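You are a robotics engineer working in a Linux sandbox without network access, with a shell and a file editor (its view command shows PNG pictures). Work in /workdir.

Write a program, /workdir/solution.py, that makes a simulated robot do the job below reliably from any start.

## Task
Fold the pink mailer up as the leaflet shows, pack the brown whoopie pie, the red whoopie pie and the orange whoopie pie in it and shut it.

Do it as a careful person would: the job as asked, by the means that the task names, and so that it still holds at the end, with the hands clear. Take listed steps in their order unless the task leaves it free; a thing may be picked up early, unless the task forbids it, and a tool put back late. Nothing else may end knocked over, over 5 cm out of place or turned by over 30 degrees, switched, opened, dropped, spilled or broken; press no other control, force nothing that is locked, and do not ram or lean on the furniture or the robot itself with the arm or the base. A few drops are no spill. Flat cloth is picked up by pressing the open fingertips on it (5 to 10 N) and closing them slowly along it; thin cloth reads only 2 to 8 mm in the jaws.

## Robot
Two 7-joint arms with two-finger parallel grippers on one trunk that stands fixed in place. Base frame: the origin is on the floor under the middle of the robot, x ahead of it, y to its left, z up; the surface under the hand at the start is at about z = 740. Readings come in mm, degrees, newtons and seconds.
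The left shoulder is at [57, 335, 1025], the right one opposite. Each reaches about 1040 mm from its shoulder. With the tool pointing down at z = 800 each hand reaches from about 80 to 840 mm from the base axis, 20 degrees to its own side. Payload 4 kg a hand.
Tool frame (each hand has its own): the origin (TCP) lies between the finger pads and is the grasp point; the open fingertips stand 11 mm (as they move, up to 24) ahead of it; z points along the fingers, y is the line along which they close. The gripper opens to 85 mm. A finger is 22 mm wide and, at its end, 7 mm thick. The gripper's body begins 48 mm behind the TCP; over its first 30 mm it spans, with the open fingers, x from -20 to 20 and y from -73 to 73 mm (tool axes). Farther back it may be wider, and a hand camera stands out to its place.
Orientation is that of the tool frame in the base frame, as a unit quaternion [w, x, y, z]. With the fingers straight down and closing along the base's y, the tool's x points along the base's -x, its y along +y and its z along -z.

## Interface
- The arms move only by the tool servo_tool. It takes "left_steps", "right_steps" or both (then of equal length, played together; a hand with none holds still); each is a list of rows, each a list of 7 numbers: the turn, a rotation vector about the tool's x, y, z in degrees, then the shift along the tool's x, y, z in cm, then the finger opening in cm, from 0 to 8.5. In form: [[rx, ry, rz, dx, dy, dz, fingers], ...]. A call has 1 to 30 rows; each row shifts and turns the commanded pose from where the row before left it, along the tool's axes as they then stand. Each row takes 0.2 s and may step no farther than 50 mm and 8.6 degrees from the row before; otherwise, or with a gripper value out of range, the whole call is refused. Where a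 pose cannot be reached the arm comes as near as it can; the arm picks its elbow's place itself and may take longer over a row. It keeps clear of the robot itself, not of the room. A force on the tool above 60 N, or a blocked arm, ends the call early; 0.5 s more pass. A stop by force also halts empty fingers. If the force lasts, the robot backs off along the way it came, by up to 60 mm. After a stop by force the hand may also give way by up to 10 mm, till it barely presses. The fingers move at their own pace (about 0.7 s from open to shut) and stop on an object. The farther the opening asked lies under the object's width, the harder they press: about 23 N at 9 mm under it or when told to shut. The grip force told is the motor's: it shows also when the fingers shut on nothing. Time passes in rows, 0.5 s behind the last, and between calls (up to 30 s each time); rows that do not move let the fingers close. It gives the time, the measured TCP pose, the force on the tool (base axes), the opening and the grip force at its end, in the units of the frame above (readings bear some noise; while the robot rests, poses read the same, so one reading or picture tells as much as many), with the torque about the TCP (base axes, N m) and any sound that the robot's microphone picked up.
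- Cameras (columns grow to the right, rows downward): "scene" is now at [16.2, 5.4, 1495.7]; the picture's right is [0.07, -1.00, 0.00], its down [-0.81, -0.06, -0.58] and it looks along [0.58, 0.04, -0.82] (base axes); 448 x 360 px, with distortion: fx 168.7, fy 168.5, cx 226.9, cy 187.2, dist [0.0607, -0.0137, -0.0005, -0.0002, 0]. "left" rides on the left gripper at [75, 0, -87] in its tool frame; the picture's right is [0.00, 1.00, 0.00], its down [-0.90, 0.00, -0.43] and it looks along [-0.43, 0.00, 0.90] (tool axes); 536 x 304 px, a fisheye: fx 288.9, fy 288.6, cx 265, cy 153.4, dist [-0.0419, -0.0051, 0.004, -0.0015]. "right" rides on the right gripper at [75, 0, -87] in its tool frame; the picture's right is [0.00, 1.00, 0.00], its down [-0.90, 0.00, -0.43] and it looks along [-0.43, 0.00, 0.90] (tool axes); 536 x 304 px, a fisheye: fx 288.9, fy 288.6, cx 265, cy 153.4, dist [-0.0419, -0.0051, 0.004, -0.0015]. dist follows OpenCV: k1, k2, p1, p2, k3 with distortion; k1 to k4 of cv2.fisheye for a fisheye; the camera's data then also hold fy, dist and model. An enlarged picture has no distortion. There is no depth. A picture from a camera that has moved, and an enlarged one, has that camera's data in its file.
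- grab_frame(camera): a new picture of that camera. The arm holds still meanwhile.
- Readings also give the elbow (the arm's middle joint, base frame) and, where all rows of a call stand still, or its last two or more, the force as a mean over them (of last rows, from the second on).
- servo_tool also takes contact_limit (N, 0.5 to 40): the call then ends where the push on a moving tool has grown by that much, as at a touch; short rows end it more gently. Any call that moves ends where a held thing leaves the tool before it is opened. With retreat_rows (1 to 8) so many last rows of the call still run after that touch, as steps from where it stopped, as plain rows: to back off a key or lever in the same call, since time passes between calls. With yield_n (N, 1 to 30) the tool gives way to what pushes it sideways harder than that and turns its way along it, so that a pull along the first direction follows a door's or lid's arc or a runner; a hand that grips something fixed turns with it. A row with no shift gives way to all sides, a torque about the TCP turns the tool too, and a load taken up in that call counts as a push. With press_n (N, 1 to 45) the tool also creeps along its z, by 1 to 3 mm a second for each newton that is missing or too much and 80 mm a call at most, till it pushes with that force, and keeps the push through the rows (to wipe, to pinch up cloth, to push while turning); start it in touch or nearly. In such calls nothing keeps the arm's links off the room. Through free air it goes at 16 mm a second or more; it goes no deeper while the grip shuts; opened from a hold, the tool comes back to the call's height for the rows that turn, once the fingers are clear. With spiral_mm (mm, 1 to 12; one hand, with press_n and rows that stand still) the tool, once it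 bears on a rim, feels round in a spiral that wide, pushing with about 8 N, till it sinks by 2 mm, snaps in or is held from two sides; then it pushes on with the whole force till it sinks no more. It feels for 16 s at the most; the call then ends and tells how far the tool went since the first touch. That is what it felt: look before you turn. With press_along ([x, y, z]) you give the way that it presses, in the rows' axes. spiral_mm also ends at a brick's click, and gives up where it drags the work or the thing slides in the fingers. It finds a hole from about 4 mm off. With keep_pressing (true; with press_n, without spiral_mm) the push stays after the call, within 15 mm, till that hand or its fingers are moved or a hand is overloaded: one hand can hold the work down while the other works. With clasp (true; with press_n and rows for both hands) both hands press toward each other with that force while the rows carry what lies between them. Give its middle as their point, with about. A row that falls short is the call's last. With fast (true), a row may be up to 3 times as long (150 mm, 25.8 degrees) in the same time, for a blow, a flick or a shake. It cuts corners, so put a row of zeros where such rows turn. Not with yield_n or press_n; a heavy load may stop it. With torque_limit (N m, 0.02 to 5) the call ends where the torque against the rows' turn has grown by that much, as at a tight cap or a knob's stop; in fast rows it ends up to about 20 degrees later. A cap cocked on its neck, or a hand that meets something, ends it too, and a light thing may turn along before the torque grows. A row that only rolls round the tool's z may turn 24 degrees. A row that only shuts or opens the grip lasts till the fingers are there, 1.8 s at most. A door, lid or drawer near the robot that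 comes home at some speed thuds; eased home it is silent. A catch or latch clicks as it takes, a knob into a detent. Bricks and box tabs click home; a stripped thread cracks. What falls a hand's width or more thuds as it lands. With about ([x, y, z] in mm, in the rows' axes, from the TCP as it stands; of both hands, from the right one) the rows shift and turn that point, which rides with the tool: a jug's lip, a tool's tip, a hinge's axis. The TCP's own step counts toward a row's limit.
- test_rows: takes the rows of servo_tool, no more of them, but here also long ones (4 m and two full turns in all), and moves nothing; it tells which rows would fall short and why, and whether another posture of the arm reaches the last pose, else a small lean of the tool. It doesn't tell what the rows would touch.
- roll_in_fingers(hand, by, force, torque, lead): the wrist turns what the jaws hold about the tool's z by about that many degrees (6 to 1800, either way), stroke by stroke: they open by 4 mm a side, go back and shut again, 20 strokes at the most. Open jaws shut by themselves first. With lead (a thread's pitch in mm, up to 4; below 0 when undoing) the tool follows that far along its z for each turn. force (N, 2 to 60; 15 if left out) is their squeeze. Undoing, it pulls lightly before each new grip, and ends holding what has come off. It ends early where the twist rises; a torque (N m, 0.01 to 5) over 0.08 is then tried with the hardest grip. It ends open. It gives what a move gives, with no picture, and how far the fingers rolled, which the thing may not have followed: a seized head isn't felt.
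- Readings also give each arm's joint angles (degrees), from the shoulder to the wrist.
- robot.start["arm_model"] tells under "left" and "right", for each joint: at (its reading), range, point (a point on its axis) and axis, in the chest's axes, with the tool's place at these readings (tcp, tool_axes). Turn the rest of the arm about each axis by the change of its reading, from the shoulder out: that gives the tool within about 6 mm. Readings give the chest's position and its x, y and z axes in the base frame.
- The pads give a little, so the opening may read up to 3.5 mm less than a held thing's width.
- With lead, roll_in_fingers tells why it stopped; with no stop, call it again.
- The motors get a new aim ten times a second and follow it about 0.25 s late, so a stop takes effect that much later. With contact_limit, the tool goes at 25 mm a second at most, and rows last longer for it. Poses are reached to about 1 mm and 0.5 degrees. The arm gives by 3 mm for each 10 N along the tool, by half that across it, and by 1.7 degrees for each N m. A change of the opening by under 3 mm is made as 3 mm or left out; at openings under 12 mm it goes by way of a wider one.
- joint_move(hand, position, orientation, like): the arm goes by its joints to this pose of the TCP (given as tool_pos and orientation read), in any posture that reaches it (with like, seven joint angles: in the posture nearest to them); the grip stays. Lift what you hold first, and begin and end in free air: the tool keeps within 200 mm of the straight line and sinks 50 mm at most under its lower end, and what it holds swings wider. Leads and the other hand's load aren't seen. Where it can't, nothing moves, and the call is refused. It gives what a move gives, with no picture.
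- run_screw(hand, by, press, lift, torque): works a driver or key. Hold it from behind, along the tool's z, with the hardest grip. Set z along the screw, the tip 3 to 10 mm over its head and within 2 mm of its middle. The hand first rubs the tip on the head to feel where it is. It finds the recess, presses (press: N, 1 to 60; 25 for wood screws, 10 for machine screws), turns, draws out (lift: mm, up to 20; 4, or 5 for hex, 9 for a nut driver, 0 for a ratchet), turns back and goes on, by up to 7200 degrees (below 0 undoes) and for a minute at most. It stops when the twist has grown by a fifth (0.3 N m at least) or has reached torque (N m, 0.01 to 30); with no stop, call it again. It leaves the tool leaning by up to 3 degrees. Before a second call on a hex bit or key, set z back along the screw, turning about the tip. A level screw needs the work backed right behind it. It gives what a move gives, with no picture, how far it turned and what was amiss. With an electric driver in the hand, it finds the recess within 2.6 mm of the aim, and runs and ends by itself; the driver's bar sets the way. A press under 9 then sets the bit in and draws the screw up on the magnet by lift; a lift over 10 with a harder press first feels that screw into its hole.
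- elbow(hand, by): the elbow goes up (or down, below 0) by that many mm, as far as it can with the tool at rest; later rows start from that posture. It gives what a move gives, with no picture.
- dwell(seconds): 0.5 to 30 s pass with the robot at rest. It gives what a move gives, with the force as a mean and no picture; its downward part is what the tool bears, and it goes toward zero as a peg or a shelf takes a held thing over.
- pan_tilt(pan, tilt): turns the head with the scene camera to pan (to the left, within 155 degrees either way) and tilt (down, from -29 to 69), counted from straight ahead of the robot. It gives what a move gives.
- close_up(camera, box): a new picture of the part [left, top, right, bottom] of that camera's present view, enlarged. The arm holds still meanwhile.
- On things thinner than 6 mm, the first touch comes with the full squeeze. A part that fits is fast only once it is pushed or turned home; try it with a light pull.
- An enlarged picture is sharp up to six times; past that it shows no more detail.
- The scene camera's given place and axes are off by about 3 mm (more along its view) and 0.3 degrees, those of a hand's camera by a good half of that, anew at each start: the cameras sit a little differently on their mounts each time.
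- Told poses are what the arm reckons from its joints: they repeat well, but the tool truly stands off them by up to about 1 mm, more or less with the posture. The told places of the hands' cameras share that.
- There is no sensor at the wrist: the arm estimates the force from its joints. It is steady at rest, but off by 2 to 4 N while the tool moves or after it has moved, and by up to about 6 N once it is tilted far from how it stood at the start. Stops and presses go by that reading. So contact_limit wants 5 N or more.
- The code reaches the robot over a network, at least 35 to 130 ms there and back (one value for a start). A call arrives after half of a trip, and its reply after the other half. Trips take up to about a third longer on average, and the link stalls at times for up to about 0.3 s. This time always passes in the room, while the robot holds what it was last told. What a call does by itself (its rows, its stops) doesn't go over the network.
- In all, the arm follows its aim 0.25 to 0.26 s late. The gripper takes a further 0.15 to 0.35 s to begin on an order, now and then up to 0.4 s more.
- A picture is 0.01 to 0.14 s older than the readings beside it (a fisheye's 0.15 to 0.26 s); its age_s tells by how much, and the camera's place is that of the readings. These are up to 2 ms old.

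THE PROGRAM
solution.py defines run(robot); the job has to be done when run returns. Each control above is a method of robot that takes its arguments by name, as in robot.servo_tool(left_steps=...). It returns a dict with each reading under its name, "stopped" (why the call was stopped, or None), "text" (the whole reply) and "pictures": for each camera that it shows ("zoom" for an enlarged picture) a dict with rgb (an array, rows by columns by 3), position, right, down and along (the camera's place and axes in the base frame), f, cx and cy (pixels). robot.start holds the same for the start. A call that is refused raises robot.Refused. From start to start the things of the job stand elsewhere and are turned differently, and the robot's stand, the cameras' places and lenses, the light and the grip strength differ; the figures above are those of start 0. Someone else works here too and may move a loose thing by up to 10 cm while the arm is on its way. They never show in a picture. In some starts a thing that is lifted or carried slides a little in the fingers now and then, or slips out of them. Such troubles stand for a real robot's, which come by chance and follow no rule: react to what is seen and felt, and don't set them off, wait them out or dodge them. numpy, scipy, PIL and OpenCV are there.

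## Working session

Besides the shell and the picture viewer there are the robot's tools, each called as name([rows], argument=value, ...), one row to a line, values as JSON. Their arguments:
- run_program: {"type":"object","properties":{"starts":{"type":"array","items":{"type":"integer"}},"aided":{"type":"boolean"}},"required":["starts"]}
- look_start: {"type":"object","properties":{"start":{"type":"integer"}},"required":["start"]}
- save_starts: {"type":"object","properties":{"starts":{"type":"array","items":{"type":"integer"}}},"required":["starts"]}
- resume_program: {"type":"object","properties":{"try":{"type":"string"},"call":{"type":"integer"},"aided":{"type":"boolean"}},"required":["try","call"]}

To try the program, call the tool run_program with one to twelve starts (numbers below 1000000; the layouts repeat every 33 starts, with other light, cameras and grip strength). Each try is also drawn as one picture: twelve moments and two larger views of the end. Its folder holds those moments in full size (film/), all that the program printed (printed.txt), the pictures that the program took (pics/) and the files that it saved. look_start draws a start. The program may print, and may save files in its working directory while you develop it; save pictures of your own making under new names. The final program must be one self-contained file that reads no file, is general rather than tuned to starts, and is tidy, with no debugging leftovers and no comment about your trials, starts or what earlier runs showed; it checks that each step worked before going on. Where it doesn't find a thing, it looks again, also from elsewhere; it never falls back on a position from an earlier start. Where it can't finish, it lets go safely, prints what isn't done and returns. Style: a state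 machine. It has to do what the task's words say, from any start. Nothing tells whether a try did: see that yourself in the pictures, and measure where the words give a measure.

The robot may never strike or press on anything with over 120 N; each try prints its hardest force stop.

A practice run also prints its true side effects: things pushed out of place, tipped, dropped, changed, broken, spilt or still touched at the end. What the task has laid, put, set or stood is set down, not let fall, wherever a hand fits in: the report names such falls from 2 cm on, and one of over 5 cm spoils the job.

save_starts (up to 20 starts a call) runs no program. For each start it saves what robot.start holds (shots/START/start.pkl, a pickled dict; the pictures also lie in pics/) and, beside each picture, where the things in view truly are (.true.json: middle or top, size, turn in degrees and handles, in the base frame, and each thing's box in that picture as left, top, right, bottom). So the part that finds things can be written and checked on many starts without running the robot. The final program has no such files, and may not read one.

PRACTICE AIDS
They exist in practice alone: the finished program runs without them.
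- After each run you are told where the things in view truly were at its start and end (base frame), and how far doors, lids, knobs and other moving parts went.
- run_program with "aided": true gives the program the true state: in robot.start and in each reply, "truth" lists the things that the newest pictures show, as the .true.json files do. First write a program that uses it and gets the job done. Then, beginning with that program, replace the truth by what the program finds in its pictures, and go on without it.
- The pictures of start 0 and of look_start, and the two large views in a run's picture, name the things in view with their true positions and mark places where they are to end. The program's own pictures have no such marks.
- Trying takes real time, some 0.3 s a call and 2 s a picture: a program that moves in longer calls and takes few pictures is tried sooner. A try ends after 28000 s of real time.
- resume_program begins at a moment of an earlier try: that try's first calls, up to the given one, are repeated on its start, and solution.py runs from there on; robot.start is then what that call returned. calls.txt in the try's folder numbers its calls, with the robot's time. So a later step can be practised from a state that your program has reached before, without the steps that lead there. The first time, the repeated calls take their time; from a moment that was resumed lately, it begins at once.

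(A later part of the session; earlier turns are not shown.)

```bash
cd /workdir && cat src/e_arms.py src/g_work.py
```

```text
# ---------------------------------------------------------------------------------------------------
# The arms
#
# A pose is [x, y, z of the fingertips' middle, lean toward x, lean toward y, heading, opening]. The
# lean is the way the hand's body stands off the vertical; the heading is where its camera sits.
# ---------------------------------------------------------------------------------------------------

LOWEST_HEADING = {LEFT: -215, RIGHT: -145}  # from here the wrist can turn once round
WRIST_LENGTH = 309.5
ARM_LENGTH = 722.0
MOST_ROWS = 30


def tip_offset(opening):
    """How far the fingertips stand ahead of the TCP."""
    return np.sqrt(57.5 ** 2 - (opening / 2 - 5.7) ** 2) - 33.2


def swing(lean):
    return rotation((-lean[1], lean[0], 0))


def tool_frame(pose):
    axes = swing(pose[3:5]) @ turn_z(pose[5]) @ np.diag([1.0, -1.0, -1.0])
    return pose[:3] - axes[:, 2] * tip_offset(pose[6]), axes


def usable_heading(hand, heading):
    return (heading - LOWEST_HEADING[hand]) % 360 + LOWEST_HEADING[hand]


def pose_of(hand, tip, back, camera_side, opening):
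    """The pose whose body lies along back from the fingertips, with the tool's x toward camera_side."""
    lean = unit(back[:2]) * np.degrees(np.arctan2(np.hypot(*back[:2]), back[2]))
    side = swing(lean).T @ camera_side
    return vec(*tip, *lean, usable_heading(hand, np.degrees(np.arctan2(side[1], side[0]))), opening)


def raised(pose, height, opening=None):
    return vec(*pose[:2], pose[2] + height, *pose[3:6], pose[6] if opening is None else opening)


class Arms:
    """Moves the hands along ways of poses and keeps the latest readings."""

    def __init__(self, robot):
        self.robot = robot
        self.reading = robot.start
        self.heard = ""
        chest, axes = vec(*robot.start["chest position"]), np.array(robot.start["chest axes"])
        self.shoulder = {hand: chest + robot.start["arm_model"][hand]["point"][1] @ axes for hand in HANDS}
        self.aim = {}
        for hand in HANDS:
            self.adopt(hand)

    def take(self, reply):
        self.reading = reply
        self.heard += " ".join(line for line in reply["text"].splitlines() if line.startswith("heard"))
        return reply

    def axes(self, hand):
        w, x, y, z = self.reading[hand + "_orientation"]
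        return Rotation.from_quat([x, y, z, w]).as_matrix()

    def opening(self, hand):
        return self.reading[hand + "_width"]

    def tip(self, hand):
        return self.reading[hand + "_tool_pos"] + self.axes(hand)[:, 2] * tip_offset(self.opening(hand))

    def force(self, hand):
        return vec(*self.reading[hand + "_contact_force"])

    def adopt(self, hand):
        """Take the measured pose as the one from which the next rows count."""
        last = self.aim.get(hand)
        opening = min(self.opening(hand), 85) if last is None else last[6]
        axes = self.axes(hand)
        tip = self.reading[hand + "_tool_pos"] + axes[:, 2] * tip_offset(opening)
        pose = pose_of(hand, tip, -axes[:, 2], axes[:, 0], opening)
        if last is not None:
            pose[5] = last[5] + wrap(pose[5] - last[5])
        self.aim[hand] = pose

    def stretch(self, hand, pose):
        """Distance of the wrist from the shoulder."""
        position, axes = tool_frame(pose)
        return np.linalg.norm(position - WRIST_LENGTH * axes[:, 2] - self.shoulder[hand])

    def within_reach(self, hand, pose):
        """The pose, leant toward the shoulder as far as the arm needs."""
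        pose = pose.copy()
        while self.stretch(hand, pose) > ARM_LENGTH and np.hypot(*pose[3:5]) < 70:
            pose[3:5] += unit(self.shoulder[hand][:2] - pose[:2])
        return pose

    def subdivide(self, ways, step, turn):
        """The poses of all rows; the hands reach the points of their ways together."""
        poses = {hand: [self.aim[hand]] for hand in ways}
        for k in range(max(len(way) for way in ways.values())):
            legs = {hand: (poses[hand][-1], way[min(k, len(way) - 1)]) for hand, way in ways.items()}
            needs = [1]
            for start, end in legs.values():
                change = end - start
                needs += [np.linalg.norm(change[:3]) / step, (np.hypot(*change[3:5]) + abs(change[5])) / turn,
                          np.linalg.norm(tool_frame(end)[0] - tool_frame(start)[0]) / 45]
            count = int(np.ceil(max(needs) - 1e-6))
            for hand, (start, end) in legs.items():
                poses[hand] += list(np.linspace(start, end, count + 1)[1:])
        return {hand: way[1:] for hand, way in poses.items()}

    def rows(self, hand, poses):
        rows = []
        position, axes = tool_frame(self.aim[hand])
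        for pose in poses:
            next_position, next_axes = tool_frame(pose)
            turn = Rotation.from_matrix(axes.T @ next_axes).as_rotvec(degrees=True)
            rows.append([float(v) for v in (*turn, *(axes.T @ (next_position - position) / 10), pose[6] / 10)])
            position, axes = next_position, next_axes
        return rows

    def move(self, ways, step=45, turn=8, carrying=False, **options):
        """Follow the ways, at most step mm and turn degrees a row. Tells whether the move ended early."""
        poses = self.subdivide(ways, step, turn)
        while any(poses.values()):
            steps = {hand + "_steps": self.rows(hand, way[:MOST_ROWS]) for hand, way in poses.items()}
            reply = self.take(self.robot.servo_tool(**steps, **options))
            for hand, way in poses.items():
                self.aim[hand] = way[:MOST_ROWS][-1]
            short = "out of reach" in reply["text"]
            if short or reply["stopped"] or "press_n" in options:
                for hand in poses:
                    self.adopt(hand)
            if short:
                raise Trouble("a pose is out of reach")
            done = MOST_ROWS
            if reply["stopped"]:
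                let_slip = "left the tool" in reply["text"]
                if carrying if let_slip else "contact_limit" in options:
                    return True
                if not let_slip:
                    raise Trouble("a hand met something: " + reply["stopped"])
                done = int(reply["text"].partition("stopped in row ")[2].split()[0].strip(":"))
            poses = {hand: way[done:] for hand, way in poses.items()}
            if reply["stopped"] and any(poses.values()):
                poses = self.subdivide(poses, step, turn)
        return False

    def travel(self, ways, **options):
        """A move that ends in free air, where the measured pose is the commanded one."""
        ended_early = self.move(ways, **options)
        for hand in ways:
            self.adopt(hand)
        return ended_early

    def touch(self, hand, pose):
        """Go slowly toward the pose till the hand meets something. Returns the fingertips' place, or None."""
        return self.tip(hand) if self.move({hand: [pose]}, step=4, contact_limit=6) else None

    def press_down(self, hand, force):
        """Bear down, and keep doing so till the hand is moved again."""
        down = [float(v) for v in self.axes(hand).T @ -EZ]
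        self.move({hand: [self.aim[hand]] * 6}, press_n=force, keep_pressing=True, press_along=down)

    def wait(self, seconds):
        self.take(self.robot.dwell(seconds=seconds))

    def change_posture(self, hand, pose, like):
        position, axes = tool_frame(pose)
        x, y, z, w = Rotation.from_matrix(axes).as_quat()
        self.take(self.robot.joint_move(hand=hand, position=[float(v) for v in position],
                                        orientation=[float(v) for v in (w, x, y, z)], like=like))
        self.aim[hand][5] = pose[5]
        self.adopt(hand)


# ---------------------------------------------------------------------------------------------------
# The motions on the mailer
#
# A crease springs back by about two fifths, so each one is folded well past its angle and held there.
# ---------------------------------------------------------------------------------------------------

WALL_Y = 51.5
RIM = 59.5
LID_LENGTH = 99.3
LID_HINGE = vec(0, 51, 59.7)


def slope(elevation):
    """Along a panel that points to the front and up by this angle, and its normal into the box."""
    return vec(0, -cos(elevation), sin(elevation)), vec(0, -sin(elevation), -cos(elevation))


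class Work:
    """The hands' ways in the mailer's frame. A spin of 0 has the hand's camera toward the mailer's
    front, 90 toward the other hand and 180 toward the lid."""

    def __init__(self, robot):
        self.arms = Arms(robot)
        self.mailer = None

    def pose(self, hand, point, lean=(0, 0), spin=0, opening=0):
        heading = usable_heading(hand, self.mailer.yaw - 90 - SIDE[hand] * spin)
        return vec(*self.mailer.world(point), *self.mailer.axes[:2, :2] @ lean, heading, opening)

    def aimed(self, hand, point, back, camera_side, opening=0):
        axes = self.mailer.axes
        return pose_of(hand, self.mailer.world(point), axes @ back, axes @ camera_side, opening)

    def finger_depth(self, hand, normal, lean, spin):
        """How far the shut fingers stand out from the middle of their tips along a direction."""
        axes = tool_frame(self.pose(hand, (0, 0, 0), lean, spin))[1]
        x, y, z = axes.T @ self.mailer.axes @ normal
        return max(11 * abs(x) + 6.5 * abs(y), 7.5 * abs(x) + 13 * abs(y) - 5 * z)

    def pushing(self, hand, point, normal, lean, spin):
        """The pose in which the shut fingers push along normal on the card whose middle plane holds point."""
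        depth = HALF_CARD + self.finger_depth(hand, normal, lean, spin)
        return self.pose(hand, point - depth * normal, lean, spin)

    def tip(self, hand):
        return self.mailer.local(self.arms.tip(hand))

    def lifted(self, hand, height, opening=None):
        return raised(self.arms.aim[hand], height, opening)

    def hold(self, hand, point, lean, spin, force, hover):
        """Hold the mailer on the table by pressing on a point of it."""
        def above(height):
            return self.pose(hand, vec(*point) + height * EZ, lean, spin)

        self.arms.travel({hand: [above(hover)]})
        self.arms.move({hand: [above(13)]})
        if self.arms.touch(hand, above(-8)) is None:
            raise Trouble("the mailer is not under the holding hand")
        self.arms.press_down(hand, force)

    # Front and back wall; sense is -1 for the front and 1 for the back.

    def on_wall(self, hand, sense, x, angle, lean, spin):
        normal = vec(0, -sense * sin(angle), cos(angle))
        point = vec(x, sense * (WALL_Y + 47 * cos(angle)), HALF_CARD + 47 * sin(angle))
        return self.pushing(hand, point, normal, lean, spin)

    def crease_wall(self, hand, sense, x, lean, spin, last_lean, goal):
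        """Push the upright wall over to the goal, making up for the arm's give, and let it come back."""
        self.arms.move({hand: [self.on_wall(hand, sense, x, a, lean, spin) for a in np.linspace(100, goal, 6)]},
                       step=10)
        depth = HALF_CARD + self.finger_depth(hand, vec(0, -sense * sin(goal), cos(goal)), lean, spin)
        asked = goal
        for _ in range(6):
            _, y, z = self.tip(hand) * (1, sense, 1) - (0, WALL_Y, HALF_CARD)
            reached = np.degrees(np.arctan2(z, y) + np.arcsin(depth / np.hypot(y, z)))
            if reached > goal - 1 or np.linalg.norm(self.arms.force(hand)) > 36:
                break
            asked += min(6, 1.4 * (goal - reached))
            self.arms.move({hand: [self.on_wall(hand, sense, x, asked, lean, spin)]}, step=3)
        self.arms.wait(8)
        way = zip(np.linspace(goal, 65, 6), np.linspace(lean, last_lean, 6))
        self.arms.move({hand: [self.on_wall(hand, sense, x, a, leaning, spin) for a, leaning in way]}, step=15)

    FRONT_LEAN = (-20, -52)
    SIDEWAYS = (78, 0)

    def get_under_lid(self, rock):
        """Rock the blank over the table's edge, so that the right fingers can slip under its far end."""
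        def left(height):
            return self.pose(LEFT, (-30, -95, height), self.FRONT_LEAN, 90)

        def right(*point):
            return self.pose(RIGHT, point, self.SIDEWAYS, 180)

        self.arms.travel({LEFT: [left(70)], RIGHT: [right(150, 230, 110)]})
        self.arms.move({LEFT: [left(14)], RIGHT: [right(115, 222, 48)]})
        if rock:
            self.arms.move({LEFT: [left(-12)]}, step=3)
        self.arms.move({RIGHT: [right(64, 222, 48)]}, step=15)
        self.arms.move({LEFT: [left(15)]}, step=4)
        self.hold(LEFT, (0, -18, 3), self.FRONT_LEAN, 90, force=30, hover=37)

    def fold_back_wall(self, goal):
        def behind(angle, radius, x, lean):
            point = (x, WALL_Y + radius * cos(angle) + 12 * sin(angle), 1.5 + radius * sin(angle) - 12 * cos(angle))
            return self.pose(RIGHT, point, lean, 180)

        way = ((25, 177, 64, self.SIDEWAYS), (40, 177, 64, self.SIDEWAYS), (55, 177, 64, (70, 5)),
               (70, 170, 60, (60, 10)), (85, 165, 55, (50, 20)), (92, 120, 35, (30, 25)))
        self.arms.move({RIGHT: [behind(*at) for at in way] + [self.on_wall(RIGHT, 1, 0, 90, (0, 28), 180)]}, step=15)
        self.crease_wall(RIGHT, 1, 0, (0, 20), 180, (15, 35), goal)
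        self.arms.travel({LEFT: [self.lifted(LEFT, 40)], RIGHT: [self.pose(RIGHT, (0, 105, 45), (15, 35), 180)]})
        self.arms.travel({LEFT: [self.pose(LEFT, (-60, -130, 90), (-18, -34))],
                          RIGHT: [self.pose(RIGHT, (200, 110, 120), (30, 10), 180),
                                  self.pose(RIGHT, (200, 15, 120), (45, -5))]})

    def fold_front_wall(self, goal):
        """Lift the wall from below, where it overhangs the table."""
        low, high = vec(-18, -34), vec(-18, -18)
        self.arms.move({LEFT: [self.pose(LEFT, (45, y, z), low) for y, z in ((-145, 30), (-122, -20), (-109, -20))]})
        way = [self.on_wall(LEFT, -1, 45, a, low + (high - low) * max(0, a / 45 - 1), 0) for a in range(0, 91, 10)]
        self.arms.move({LEFT: way}, step=6)
        self.crease_wall(LEFT, -1, 45, high, 0, high, goal)
        self.arms.travel({LEFT: [self.pose(LEFT, (45, -110, 45), high)], RIGHT: [self.lifted(RIGHT, 90)]})
        self.arms.travel({LEFT: [self.pose(LEFT, (-60, -130, 100), high)],
                          RIGHT: [self.pose(RIGHT, (220, 0, 130), (30, 0))]})

    def push_back(self, distance):
        """Push the mailer away from the robot with open fingers on its front wall."""
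        def at(y, z):
            return self.arms.within_reach(LEFT, self.pose(LEFT, (0, y, z), (0, 0), 0, 85))

        self.arms.travel({LEFT: [at(-95, 80)]})
        self.arms.move({LEFT: [at(-82, 17)]})
        self.arms.move({LEFT: [at(distance - 66, 17)]}, step=8)
        away = self.pose(LEFT, (-130, distance - 100, 130), (-30, -15))
        self.arms.travel({LEFT: [at(distance - 92, 17), at(distance - 100, 80), away]})

    def push_left(self, distance):
        """Push the box to the left with open fingers on its right wall."""
        def at(x, z):
            return self.pose(RIGHT, (x, 8, z), (12, 0), 90, 60)

        self.arms.travel({RIGHT: [at(140, 90)]})
        self.arms.move({RIGHT: [at(130, 22)]})
        self.arms.move({RIGHT: [at(116 - distance, 22)]}, step=8)
        self.arms.travel({RIGHT: [at(140 - distance, 22), self.pose(RIGHT, (220 - distance, 0, 130), (30, 0), 90)]})

    # Ears and side walls: the hand of that side works while the other one holds the floor down.

    def beside(self, hand):
        return self.pose(hand, (SIDE[hand] * 210, 0, 125), (SIDE[hand] * 45, 0), 90)

    def brace(self, hand):
        side = SIDE[hand]
        self.arms.travel({hand: [self.lifted(hand, max(0, 115 - self.tip(hand)[2]))],
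                          OTHER[hand]: [self.lifted(OTHER[hand], max(0, 115 - self.tip(OTHER[hand])[2]))]})
        self.arms.travel({OTHER[hand]: [self.beside(OTHER[hand])]})
        self.hold(hand, (side * 28, 7, 3), (side * 11, -11), -40, force=25, hover=110)

    def fold_ear(self, hand, sense, goal):
        side = SIDE[hand]
        lean = (side * 50, -8 if sense > 0 else 0)

        def free(x, y, z):
            return self.pose(hand, (side * x, sense * y, z), lean, 90)

        def on_ear(angle):
            radius = np.interp(angle, (100, 140), (32, 39))
            point = vec(side * (100 + radius * cos(angle)), sense * (WALL_Y - radius * sin(angle)), 17)
            return self.pushing(hand, point, vec(-side * sin(angle), -sense * cos(angle), 0), lean, 90)

        self.arms.travel({hand: [free(205, 100, 70), free(180, 125, 35), free(135, 122, 17)]})
        angles = (*range(-15, 121, 15), goal - 20, goal - 10, goal)
        self.arms.move({hand: [free(128, 95, 17)] + [on_ear(a) for a in angles]}, step=8)
        self.arms.wait(6)
        self.arms.move({hand: [on_ear(a) for a in (120, 95, 70)] + [free(150, 20, 25), free(190, 20, 70)]}, step=15)

    SIDE_LENGTH = 121.4  # from the floor's crease to the free edge of the inner wall

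    def on_side(self, hand, angle, radius, lean=0, lower=0.0):
        side = SIDE[hand]
        point = (side * (103.3 + radius * cos(angle) + 1.5 * sin(angle) + 11 * cos(lean)),
                 np.interp(angle, (20, 50), (28, 0)), radius * sin(angle) - 11 * sin(lean) - lower)
        return self.pose(hand, point, (side * lean, 0), 90)

    def pick_up_side(self, hand, preload):
        """Raise the flat side by rubbing a finger up its free edge, then slide the finger under it."""
        length = self.SIDE_LENGTH
        self.arms.travel({hand: [self.on_side(hand, 12, length + 14)]})
        table = self.arms.touch(hand, self.on_side(hand, 0, length + 14, lower=3))
        lower = 0.1 if table is None else float(np.clip(self.mailer.z - table[2], -1.5, 1.5)) + 0.1
        self.arms.travel({hand: [self.on_side(hand, 5, length + 12)]}, step=6)

        def at(angle, radius, lean=0):
            return self.on_side(hand, angle, radius, lean, lower)

        for first in (True, False):
            self.arms.move({hand: [at(3, length + 8)]})
            self.arms.move({hand: [at(0, length + 5)]}, step=3)
            self.arms.move({hand: [at(0, length - preload)]}, step=2)
            if first:  # a short stroke leaves the edge a little off the table
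                self.arms.move({hand: [at(7, length - preload), at(7, length + 12)]}, step=3)
        self.arms.move({hand: [at(4, 116), at(9, 116, 20), at(15, 114, 38), at(22, 106, 45)]}, step=3, turn=4)

    def stand_up_side(self, hand):
        """Stand the outer wall up and bend the inner wall in over the box, then let both spring back."""
        side = SIDE[hand]

        def over(angle):
            point = vec(side * (103.3 - 38 * sin(angle)), 0, RIM + 38 * cos(angle) + 4 * sin(angle))
            normal = vec(-side * cos(angle), 0, -sin(angle))
            return self.pushing(hand, point, normal, (side * np.interp(angle, (0, 60), (45, 25)), 0), 90)

        way = ((30, 95), (40, 85), (55, 66), (70, 52), (80, 48), (90, 48))
        self.arms.move({hand: [self.on_side(hand, angle, radius, 45) for angle, radius in way]}, step=6)
        self.arms.wait(5)
        self.arms.move({hand: [over(a) for a in (0, 15, 30, 45, 55, 65, 75, 85)]}, step=6)
        self.arms.wait(6)
        away = self.pose(hand, (side * 215, 0, 80), (side * 45, 0), 90)
        self.arms.move({hand: [over(a) for a in (70, 50, 30, 10)] + [away]}, step=15)

    def jaws_on_side(self, hand, x, z, lean, opening):
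        """The outer finger's pad is at (x, z), the other finger nearer the box's middle."""
        side = SIDE[hand]
        point = (side * (x - opening / 2 * cos(lean)), 3, z + opening / 2 * sin(lean))
        return self.pose(hand, point, (side * lean, -12 * (1 - lean / 50)), 0, opening)

    def roll_side(self, hand):
        """Take the side between open jaws and roll the inner wall down into the box."""
        def jaws(*way):
            return {hand: [self.jaws_on_side(hand, *at) for at in way]}

        self.arms.travel(jaws((225, 55, 50, 0), (225, 50, 50, 48)))
        self.arms.move(jaws((200, 36, 50, 48), (160, 38, 50, 48)), step=10)
        self.arms.move(jaws((130, 46, 50, 48), (104.8, 47, 50, 48)), step=5)
        self.arms.move(jaws((104.8, 46, 22, 45), (104.8, 46, 0, 42)), turn=4)
        self.arms.move(jaws((104.8, 33, 0, 39), (104.8, 22, 0, 33)), step=3)

    def lock_side(self, hand):
        """Pinch the double wall shut, then press its top till the tab goes into its slot."""
        def at(x, z, opening):
            return self.pose(hand, (SIDE[hand] * x, 3, z), (0, -12), 0, opening)

        self.arms.move({hand: [self.jaws_on_side(hand, 104.8, 20, 0, w) for w in (29, 25, 21, 17, 17)]})
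        self.arms.move({hand: [self.jaws_on_side(hand, 104.8, 20, 0, w) for w in (13, 13, 10, 10)] + [at(100, 20, 0)] * 4})
        self.arms.wait(2)
        self.arms.move({hand: [self.lifted(hand, 0, 22)] * 2})
        self.arms.travel({hand: [at(100, 85, 22), at(98, 85, 0), at(98, 85, 0)]})
        self.arms.move({hand: [at(98, 70, 0)]})
        self.arms.move({hand: [at(98, 57, 0)]}, step=3)
        self.arms.travel({hand: [at(98, 100, 0)]})

    # The lid; its elevation is 0 when it is shut.

    def hold_rim(self, hand):
        side = SIDE[hand]
        self.hold(hand, (side * 56, -WALL_Y, RIM + 4), (side * 25, -3), 0, force=20, hover=40)

    def fold_wing(self, hand, elevation, pinch):
        """Sweep the wing round with one finger, then pinch it toward the lid."""
        side = SIDE[hand]
        along, inward = slope(elevation)
        back, camera_side = side * EX * sin(60) + along * cos(60), along * sin(60) - side * EX * cos(60)

        def at(x, depth, opening):
            point = LID_HINGE + side * x * EX + 50 * along + (depth - 0.5 - opening / 2) * inward - 11 * camera_side
            return self.aimed(hand, point, back, camera_side, opening)

        def on_wing(angle):
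            radius = np.interp(angle, (0, 60), (34, 42))
            return at(92 + radius * cos(angle) + 1.5 * sin(angle), radius * sin(angle) - 1.5 * cos(angle) - 6.5,
                      np.interp(angle, (50, 90), (0, 44)))

        self.arms.travel({hand: [raised(at(190, -35, 0), 30)]})
        self.arms.move({hand: [at(128, -30, 0)]}, step=20)
        self.arms.move({hand: [on_wing(a) for a in (0, 15, 30, 45)]}, step=6)
        self.arms.move({hand: [on_wing(a) for a in range(55, 91, 7)] + [at(76, 35, 40), at(56, 28, 32)]}, step=4)
        self.arms.move({hand: [at(56, w - 1.5, w) for w in (27, 22, pinch, pinch, pinch, pinch)]})
        self.arms.wait(7)
        self.arms.move({hand: [at(56, 30, 36), at(80, 35, 44), at(135, 35, 44)]}, step=8)
        self.arms.travel({hand: [raised(at(190, 20, 0), 30)]})

    def bend_flap(self, elevation, fold, goal):
        """Pinch the tuck flap and turn it about its crease."""
        def at(lid, flap, opening, reach=12):
            along = slope(lid - flap)[0]
            point = LID_HINGE + 30 * EX + LID_LENGTH * slope(lid)[0] + reach * along
            return self.aimed(RIGHT, point, along, -EX, opening)

        start = max(fold, 23)
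        self.arms.travel({RIGHT: [raised(self.arms.aim[RIGHT], 90), at(elevation, start, 70, 80)]})
        self.arms.move({RIGHT: [at(elevation, start, 70)]}, step=15)
        self.arms.move({RIGHT: [at(elevation, start, 0)] * 5})
        held = self.arms.opening(RIGHT)
        self.arms.move({RIGHT: [at(*state, 0) for state in np.linspace((elevation, start), (143, goal), 9)]}, turn=5)
        self.arms.wait(7)
        self.arms.move({RIGHT: [at(*state, 0) for state in np.linspace((143, goal), (111, 70), 5)]}, turn=5)
        self.arms.move({RIGHT: [at(111, 70, 40)] * 3})
        self.arms.travel({RIGHT: [at(111, 70, 40, 80)]}, step=15)
        return held

    def lower_lid(self, elevation):
        """Crease the lid's hinge by pushing the lid nearly shut, with the left fingers as a stop in front."""
        def on_lid(angle, gap=0):
            along, inward = slope(angle)
            point = LID_HINGE + np.interp(angle, (9, 45, 110), (64, 72, 84)) * along - gap * inward
            return self.pushing(RIGHT, point, inward, (0, 0), 180)

        def stop(y, z):
            return self.pose(LEFT, (0, y, z), (-8, -42), 0, 85)

        self.arms.travel({RIGHT: [self.pose(RIGHT, (40, 110, 225), (0, 0), 180), raised(on_lid(elevation, 25), 50)],
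                          LEFT: [self.lifted(LEFT, 30), stop(-115, 70)]})
        self.arms.move({RIGHT: [on_lid(elevation, 20)], LEFT: [stop(-78, 33)]})
        self.arms.move({LEFT: [stop(-61.5, 33)]}, step=4)
        self.arms.move({RIGHT: [on_lid(a) for a in np.linspace(elevation, 38, 6)]}, step=8)
        self.arms.travel({LEFT: [stop(-115, 35)]}, step=15)
        self.arms.move({RIGHT: [on_lid(a) for a in (22, 7)]}, step=6)
        self.arms.wait(7)
        self.arms.move({RIGHT: [on_lid(a) for a in (20, 35, 50, 58)]}, step=10)
        self.arms.travel({RIGHT: [self.lifted(RIGHT, 30), self.pose(RIGHT, (0, 110, 160), (0, 12), 180, 85)],
                          LEFT: [self.pose(LEFT, (-150, -130, 130), (-25, -20))]})

    def tuck_flap(self, elevation, fold, extra):
        """Draw the flap back and down behind the front wall, with the right fingers as a stop behind."""
        def on_flap(lid, flap, gap=0):
            along, inward = slope(lid - flap)
            lean = np.interp(lid - flap, (-80, 0), (35, 12))
            point = LID_HINGE + LID_LENGTH * slope(lid)[0] + 26 * along - (HALF_CARD + gap) * inward
            return self.arms.within_reach(LEFT, self.pose(LEFT, point - 11 * vec(0, cos(lean), sin(lean)), (0, -lean)))

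        def stop(y, z):
            return self.pose(RIGHT, (0, y, z), (0, 12), 180, 85)

        self.arms.travel({LEFT: [self.pose(LEFT, (0, -130, 175), (0, -20)), on_flap(elevation + 16, fold)],
                          RIGHT: [stop(100, 150)]})
        self.arms.move({RIGHT: [stop(76, 50)]})
        self.arms.move({RIGHT: [stop(63.5, 50)]}, step=4)
        way = ((elevation + 5, fold), (39, fold), (38, 80), (37, 98), (36, 106 + extra), (34, 116 + extra),
               (27, 116 + extra), (21, 112 + extra))
        self.arms.move({LEFT: [on_flap(*state) for state in way]}, step=4)
        self.arms.move({LEFT: [on_flap(21, 104, 3), on_flap(21, 104, 25)]}, step=4)
        self.arms.travel({LEFT: [self.pose(LEFT, (-150, -130, 130), (-25, -20))],
                          RIGHT: [stop(85, 50), stop(100, 130)]})

    def press_lid(self, elevation):
        def on_lid(angle, gap=0):
            along, inward = slope(angle)
            return self.pushing(RIGHT, LID_HINGE + 80 * along - gap * inward, inward, (8, 0), 180)

        self.arms.travel({RIGHT: [self.lifted(RIGHT, 20, 0), on_lid(elevation + 8, 25)]})
        self.arms.move({RIGHT: [on_lid(a) for a in np.linspace(elevation + 5, -3.5, 4)]}, step=4)
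        self.arms.wait(8)
        self.arms.travel({RIGHT: [self.lifted(RIGHT, 20)]}, step=4)
        self.arms.travel({RIGHT: [self.lifted(RIGHT, 60), self.pose(RIGHT, (220, 0, 150), (20, 0), 90)]})
```

```bash
cd /workdir && cat dev/lib1.py dev/vis.py dev/fake.py dev/log.sh dev/mont.py dev/geo.py
```

```text
import numpy as np, json, time
from scipy.spatial.transform import Rotation as Rot
np.set_printoptions(precision=1,suppress=True,linewidth=200)
def quat(R):
    x,y,z,w=Rot.from_matrix(R).as_quat(); return [w,x,y,z]
def mat(q): return Rot.from_quat([q[1],q[2],q[3],q[0]]).as_matrix()
def rx(a): return Rot.from_euler('x',a,degrees=True).as_matrix()
def ry(a): return Rot.from_euler('y',a,degrees=True).as_matrix()
def rz(a): return Rot.from_euler('z',a,degrees=True).as_matrix()
def sin(a): return np.sin(np.radians(a))
def cos(a): return np.cos(np.radians(a))
def V(*a): return np.array(a,float)
DOWN=np.array([[-1.,0,0],[0,1,0],[0,0,-1]])
D0=rz(90)@DOWN
def tip(w): return np.sqrt(57.5**2-(w/2-5.7)**2)-33.2
H=('left','right')
def swing(l): return Rot.from_rotvec([-l[1],l[0],0],degrees=True).as_matrix()
def frame(q):
    R=swing(q[3:5])@rz(q[5])@np.diag([1.,-1,-1]); return q[:3]-R[:,2]*tip(q[6]),R
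SG={'left':-1,'right':1}
OTH={'left':'right','right':'left'}
_log=open('log.txt','w')
def print(*a):
    _log.write(' '.join(str(x) for x in a)+'\n'); _log.flush()
class Short(Exception): pass
def run(robot):
    try: main(B(robot))
    except Short: print('ABORT')
SHORT={'front wall':'F','back wall':'B','lid':'Lid','right outer wall':'Ro','right wall top':'Rt','right inner wall':'Ri','left outer wall':'Lo','left wall top':'Lt','left inner wall':'Li','right front ear':'Rfe','right back ear':'Rbe','left front ear':'Lfe','left back ear':'Lbe','right lid wing':'Rw','left lid wing':'Lw','tuck flap':'Tuck'}
class B:
    def __init__(s,robot):
        s.r=robot; s.cmd={}; s.T={}; s.n=0; s.take(robot.start)
        if not hasattr(s,'last'): s.take(robot.dwell(seconds=0.5)); s.n+=1
        for h in H: s.sync(h)
        s.set((450,-100),-90)
    def take(s,r):
        if 'left_tool_pos' in r: s.last=r
        for t in r.get('truth') or []: s.T[t['name'].replace('pink mailer','').strip() or 'box']=t
        s.seen=[t['name'].replace('pink mailer','').strip() or 'box' for t in r.get('truth') or []]
        return r
    def pos(s,h): return np.array(s.last[h+'_tool_pos'],float)
    def rot(s,h): return mat(s.last[h+'_orientation'])
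    def sync(s,h):
        R=s.rot(h); back=-R[:,2]; n=np.hypot(*back[:2])+1e-12
        lean=back[:2]/n*np.degrees(np.arctan2(n,back[2]))
        x=swing(lean).T@R[:,0]; psi=np.degrees(np.arctan2(x[1],x[0]))
        ref=s.cmd[h][5] if h in s.cmd else -SG[h]*(-s.last[h+'_joint angles'][6]-35)
        psi+=360*round((ref-psi)/360)
        w=s.cmd[h][6] if h in s.cmd else (min(85,s.last[h+'_width']) if s.last[h+'_width']>3 else 0)
        s.cmd[h]=V(*(s.pos(h)+R[:,2]*tip(w)),*lean,psi,w)
    def box(s):
        t=s.T['box']; ys=[]
        for k in ('front wall','back wall','left outer wall','right outer wall','lid'):
            if k in s.seen:
                a=s.T[k]['axis']; ys.append((np.degrees(np.arctan2(a[1],a[0]))-t['yaw']+45)%90-45)
        s.set(t['centre'],t['yaw']+(np.clip(np.mean(ys),-.5,.5) if ys else 0))
    def set(s,c,yaw): s.c=np.array([c[0],c[1],740.]); s.Rb=rz(yaw); s.yaw=yaw
    def W(s,p): return s.c+s.Rb@np.array(p,float)
    def L(s,p): return s.Rb.T@(np.array(p,float)-s.c)
    def tip(s,h): return s.L(s.pos(h)+s.rot(h)[:,2]*tip(s.last[h+'_width']))
    def F(s,h): return s.Rb.T@s.last[h+'_contact_force']
    def go(s,step=45,turn=8,tag=None,free=False,**kw):
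        ways={h:list(kw.pop(h)) for h in H if h in kw}
        m=max(len(w) for w in ways.values()); rows={h:[] for h in ways}; cur={h:s.cmd[h] for h in ways}
        for k in range(m):
            seg={h:ways[h][min(k,len(ways[h])-1)] for h in ways}
            n=1
            for h in ways:
                d=seg[h]-cur[h]; ang=np.hypot(*d[3:5])+abs(d[5])
                n=int(max(n,np.ceil(np.linalg.norm(d[:3])/step-1e-6),np.ceil(ang/turn-1e-6)))
            for h in ways:
                p,R=frame(cur[h])
                for i in range(1,n+1):
                    q=cur[h]+(seg[h]-cur[h])*i/n; p2,R2=frame(q)
                    rows[h].append([float(x) for x in (*Rot.from_matrix(R.T@R2).as_rotvec(degrees=True),*(R.T@(p2-p)/10),q[6]/10)])
                    p,R=p2,R2
                cur[h]=seg[h]
        n=len(rows[h])
        for i in range(0,n,30):
            r=s.take(s.r.servo_tool(**{h+'_steps':rows[h][i:i+30] for h in rows},**kw)); s.n+=1
            extra=[l for l in r['text'].split('\n') if not l.startswith(('left_','right_','t:','chest','head pan','left joints allow','right joints allow','stops so far'))]
            if extra and not (r['stopped'] and 'contact_limit' in kw): print('   TEXT',extra)
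            if any('reach' in l for l in extra): print(r['left_joint angles'],r['right_joint angles']); raise Short()
            if r['stopped']: break
        for h in rows:
            s.cmd[h]=cur[h]
            err=s.Rb.T@(s.pos(h)-frame(s.cmd[h])[0])
            if r['stopped'] or 'press_n' in kw or free: s.sync(h)
            if tag is not None: print(s.n,tag,h[0],'t%.0f'%r['t'],'tip',s.tip(h),'err',err,'F',s.F(h),'w',r[h+'_width'],r[h+'_grip_force'],'q7',r[h+'_joint angles'][6],(r['stopped'] or '')[:30])
        return r
    def P(s,h,p,lean=(0,0),spin=0,w=0):
        psi=s.yaw-90-SG[h]*spin
        lo=-215 if h=='left' else -145
        return V(*s.W(p),*(s.Rb[:2,:2]@lean),(psi-lo)%360+lo,w)
    def up(s,h,dz,w=None):
        q=s.cmd[h]+[0,0,dz,0,0,0,0]
        if w is not None: q[6]=w
        return q
    def look(s,cam='scene',box=None):
        r=s.r.grab_frame(camera=cam) if box is None else s.r.close_up(camera=cam,box=box)
        s.take(r); s.n+=1
        return r
    def zoom(s,p,half=170):
        c=s.scene if hasattr(s,'scene') else s.look()['pictures']['scene']; s.scene=c
        d=s.W(p)-c['position']; z=d@c['along']; u=c['cx']+c['f']*(d@c['right'])/z; v=c['cy']+c['f']*(d@c['down'])/z; k=c['f']*half/z
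        return s.look(box=[int(u-k),int(v-.8*k),int(u+k),int(v+.8*k)])
    def see(s,tag='',p=(0,20,30),half=230):
        s.zoom(p,half); t=s.T['box']
        print(s.n,'   ',tag,'box',t['centre'] if 'box' in s.seen else '?',t['yaw'],t['tilt'],' '.join('%s=%.0f'%(SHORT.get(k,k),v['now']) for k,v in sorted(s.T.items()) if 'now' in v and abs(v['now'])>0.5 and k in s.seen))
    def wait(s,t): s.take(s.r.dwell(seconds=t)); s.n+=1
    def down(s,h): return list(s.rot(h).T@[0,0,-1.])
    def hold(s,h,p,lean,spin=0,N=25,w=0,high=90):
        s.go(**{h:[s.P(h,[*p,high],lean,spin,w)]},free=True)
        s.go(**{h:[s.P(h,[*p,18],lean,spin,w)]})
        s.go(**{h:[s.P(h,[*p,-5],lean,spin,w)]},contact_limit=6,step=4)
        s.go(**{h:[s.cmd[h]]*6},press_n=N,keep_pressing=True,press_along=s.down(h),tag='hold')
    def joints(s): print('   q',s.last['left_joint angles'],s.last['right_joint angles'])
    def support(s,h,n,lean,spin,w=0):
        R=s.Rb.T@frame(s.P(h,[0,0,0],lean,spin,w))[1]; m=R.T@n
        return max(11*abs(m[0])+(w/2+6.5)*abs(m[1]),7.5*abs(m[0])+(w/2+13)*abs(m[1])-5*m[2])
    def touch(s,h,p,n,lean,spin,w=0):
        return s.P(h,V(*p)-V(*n)*s.support(h,V(*n),lean,spin,w),lean,spin,w)
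    def test(s,h,way):
        p,R=frame(s.cmd[h]); rows=[]; cur=s.cmd[h]
        for g in way:
            n=int(np.ceil((np.hypot(*(g-cur)[3:5])+abs(g[5]-cur[5]))/60+1e-6))
            for i in range(1,n+1):
                q=cur+(g-cur)*i/n; p2,R2=frame(q)
                rows.append([float(x) for x in (*Rot.from_matrix(R.T@R2).as_rotvec(degrees=True),*(R.T@(p2-p)/10),q[6]/10)]); p,R=p2,R2
            cur=g
        s.n+=1
        return s.r.test_rows(**{h+'_steps':rows})['text']
    def Q(s,h,p,back,x,w=0):
        back=s.Rb@back/np.linalg.norm(back); n=np.hypot(*back[:2])+1e-12
        lean=back[:2]/n*np.degrees(np.arctan2(n,back[2])); x=swing(lean).T@s.Rb@x
        lo=-215 if h=='left' else -145
        return V(*s.W(p),*lean,(np.degrees(np.arctan2(x[1],x[0]))-lo)%360+lo,w)
import sys,pickle,json,time; sys.path.insert(0,'/workdir/dev')
import glob
src=''.join(open(f).read() for f in sorted(glob.glob('/workdir/src/[a-z]_*.py')))
exec(compile(src,'all.py','exec'))
from PIL import Image
np.set_printoptions(precision=2,suppress=True,linewidth=200)
def overlay(view,m,k=2,reach=2,panels=None):
    im=cv2.resize(view.picture['rgb'],None,fx=k,fy=k,interpolation=cv2.INTER_CUBIC)
    e=Edges(view,m,panels).measure(reach)
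    for p,f in zip(e.pixel,e.found): cv2.circle(im,tuple(((p+.5)*k*8-4).round().astype(int)),11,(0,255,0) if f else (0,0,255),-1,cv2.LINE_AA,3)
    return im
def save(ims,cols,width=1500):
    h=max(i.shape[0] for i in ims); w=max(i.shape[1] for i in ims); M=np.zeros(((len(ims)+cols-1)//cols*h,cols*w,3),np.uint8)
    for k,i in enumerate(ims): M[k//cols*h:k//cols*h+i.shape[0],k%cols*w:k%cols*w+i.shape[1]]=i
    if M.shape[1]>width: M=cv2.resize(M,None,fx=width/M.shape[1],fy=width/M.shape[1],interpolation=cv2.INTER_AREA)
    Image.fromarray(M).save('/workdir/view/a.png')
def shot(s):
    from geo import things
    return pickle.load(open(f'/workdir/shots/{s}/start.pkl','rb')),things(s)
def loadpic(path):
    d=json.load(open(path+'.json')); d={k:np.array(v) if isinstance(v,list) else v for k,v in d.items()}; d['rgb']=np.array(Image.open(path+'.png').convert('RGB')); return d
from vis import *
import clear
class Fake:
    class Refused(Exception): pass
    def __init__(s):
        s.start=pickle.load(open('/workdir/shots/17/start.pkl','rb')); s.r=dict(s.start); s.log=[]; s.tag=''; s.t=0; s.calls=0
        s.p={h:np.array(s.r[h+'_tool_pos']) for h in HANDS}; s.R={h:Rotation.from_quat(np.roll(s.r[h+'_orientation'],-1)).as_matrix() for h in HANDS}; s.w={h:85 for h in HANDS}
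    def reply(s,stopped=None):
        r=dict(s.r,text='',stopped=stopped); s.calls+=1
        for h in HANDS: r[h+'_tool_pos']=s.p[h].copy(); r[h+'_orientation']=np.roll(Rotation.from_matrix(s.R[h]).as_quat(),1); r[h+'_width']=s.w[h]
        return r
    def servo_tool(s,**k):
        hs=[h for h in HANDS if h+'_steps' in k]; n=len(k[hs[0]+'_steps']); assert n<=30
        if 'contact_limit' in k: n=max(1,n-2)
        for i in range(n):
            for h in hs:
                row=np.array(k[h+'_steps'][i]); assert np.linalg.norm(row[:3])<8.6 and np.linalg.norm(row[3:6])<5 and 0<=row[6]<=8.5,row
                s.p[h]=s.p[h]+s.R[h]@row[3:6]*10; s.R[h]=s.R[h]@rotation(row[:3]); s.w[h]=row[6]*10
            s.log.append((s.tag,{h:(s.p[h],s.R[h],s.w[h]) for h in HANDS})); s.t+=.2
        s.t+=.6
        return s.reply('touch' if 'contact_limit' in k else None)
    def dwell(s,seconds): s.t+=seconds; return s.reply()
def body(p,R,w,k=3): return np.concatenate([v[::k] for v in clear.hand(int(round(w/4)*4)).values()])@R.T+p
def script(W,f,x0,y0,x1,y1):
    def T(t): f.tag=t
    W.mailer=Mailer(x0,y0,-90,740); T('park')
    W.arms.travel({h:[W.pose(h,(SIDE[h]*150,0,150),(SIDE[h]*15,0),90)] for h in HANDS}); f.log=[]
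    T('under'); W.get_under_lid(True); T('back'); W.fold_back_wall(156)
    T('front'); W.hold(RIGHT,(80,22,3),(45,-5),0,30,67); W.fold_front_wall(156)
    T('shove'); W.push_back(x1-x0); W.mailer=Mailer(x1,y0,-90,740)
    for h in (RIGHT,LEFT):
        T('brace '+OTHER[h]); W.brace(OTHER[h]); T('ears '+h); W.fold_ear(h,-1,155); W.fold_ear(h,1,155)
    for h in (LEFT,RIGHT):
        if h==RIGHT: T('brace '+OTHER[h]); W.brace(OTHER[h])
        T('lift '+h); W.pick_up_side(h,5); W.stand_up_side(h); T('roll '+h); W.roll_side(h); W.lock_side(h)
    T('left'); W.arms.travel({LEFT:[W.lifted(LEFT,120),W.pose(LEFT,(-300,-50,150),(-10,-10))]}); W.push_left(y1-y0); W.mailer=Mailer(x1,y1,-90,740)
    for h in (LEFT,RIGHT):
        T('rim '+OTHER[h]); W.arms.travel({h:[W.lifted(h,30),W.beside(h)]}); W.hold_rim(OTHER[h]); T('wing '+h); W.fold_wing(h,110,18)
    T('flap'); W.bend_flap(111,0,118); T('lower'); W.lower_lid(108); T('tuck'); W.tuck_flap(44,61,0); T('press'); W.press_lid(19)
if __name__=='__main__':
    from scipy.spatial import cKDTree
    a=[float(v) for v in sys.argv[1:]]; f=Fake(); W=Work(f); script(W,f,*a); print('time',f.t,'calls',f.calls)
    tags=list(dict.fromkeys(t for t,_ in f.log))
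    for t in tags:
        L=[s for u,s in f.log if u==t]; out=''
        for h in HANDS:
            d=[np.linalg.norm(s[h][0]-309.5*s[h][1][:,2]-W.arms.shoulder[h]) for s in L]; out+=' %s %3.0f..%3.0f%s'%(h[0],min(d),max(d),'!' if max(d)>730 or min(d)<250 else ' ')
        hd=min(cKDTree(body(*s[LEFT],6)).query(body(*s[RIGHT],6),distance_upper_bound=200)[0].min() for s in L[::2])
        print('%-12s'%t,out,'hands %.0f'%hd)
#!/bin/bash
cd /workdir; d=$(ls -d runs/*/ | sort -V | tail -${1:-1} | head -1); echo $d; cut -c1-${2:-220} $d/log.txt; tail -5 $d/printed.txt
import sys,glob,numpy as np,cv2
from PIL import Image
# mont.py run cols pattern... -> view/a.png
def last(): return sorted(glob.glob('runs/*/'),key=lambda s:int(s.split('/')[1].split('_')[0]))[-1]
if __name__=='__main__':
    d=last() if sys.argv[1]=='-' else glob.glob(f'runs/{int(sys.argv[1]):03d}_*/')[0]
    cols=int(sys.argv[2]); fs=[]
    for p in sys.argv[3:]: fs+=sorted(glob.glob(d+'pics/'+p+'.png')) or sorted(glob.glob(d+p+'.png'))
    ims=[np.array(Image.open(f).convert('RGB')) for f in fs]
    h=max(i.shape[0] for i in ims); w=max(i.shape[1] for i in ims)
    rows=(len(ims)+cols-1)//cols
    M=np.zeros((rows*h,cols*w,3),np.uint8)
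    for k,(i,f) in enumerate(zip(ims,fs)):
        i=i.copy(); cv2.putText(i,f.split('/')[-1][:-4],(3,14),0,0.5,(255,255,0),1)
        M[k//cols*h:k//cols*h+i.shape[0],k%cols*w:k%cols*w+i.shape[1]]=i
    if M.shape[1]>1500: M=cv2.resize(M,None,fx=1500/M.shape[1],fy=1500/M.shape[1],interpolation=cv2.INTER_AREA)
    Image.fromarray(M).save('view/a.png'); print(d,len(fs),M.shape)
import json,pickle,numpy as np,cv2,collections,ast,glob
def things(s):
    T={}
    for c in ['scene','right','left']:
        d=json.load(open(f'shots/{s}/pics/000_{c}.true.json'))
        for k,v in d.items():
            if isinstance(v,list):
                for x in v: T[x['name']]=x
    return T
def pose(T):
    m=T['pink mailer']; c=np.array(m['centre'][:2]); y=np.radians(m['yaw'])
    return c,y
if __name__=='__main__':
  acc=collections.defaultdict(list)
  for s in range(33):
    T=things(s); c,y=pose(T)
    R=np.array([[np.cos(y),-np.sin(y)],[np.sin(y),np.cos(y)]])
    for n,t in T.items():
        if 'mailer' not in n: continue
        for k in ['centre','pivot','top']:
            if k in t: acc[n,k].append(list(R.T@(np.array(t[k][:2])-c))+[t[k][2]])
        if 'handles' in t: acc[n,'handle'].append(list(R.T@(np.array(t['handles'][0][:2])-c))+[t['handles'][0][2]])
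        if 'now' in t: acc[n,'now'].append([t['now'],*t['shut_open']])
  for k in sorted(acc): print(k,len(acc[k]),np.round(np.mean(acc[k],0),1),np.round(np.std(acc[k],0),1))
```

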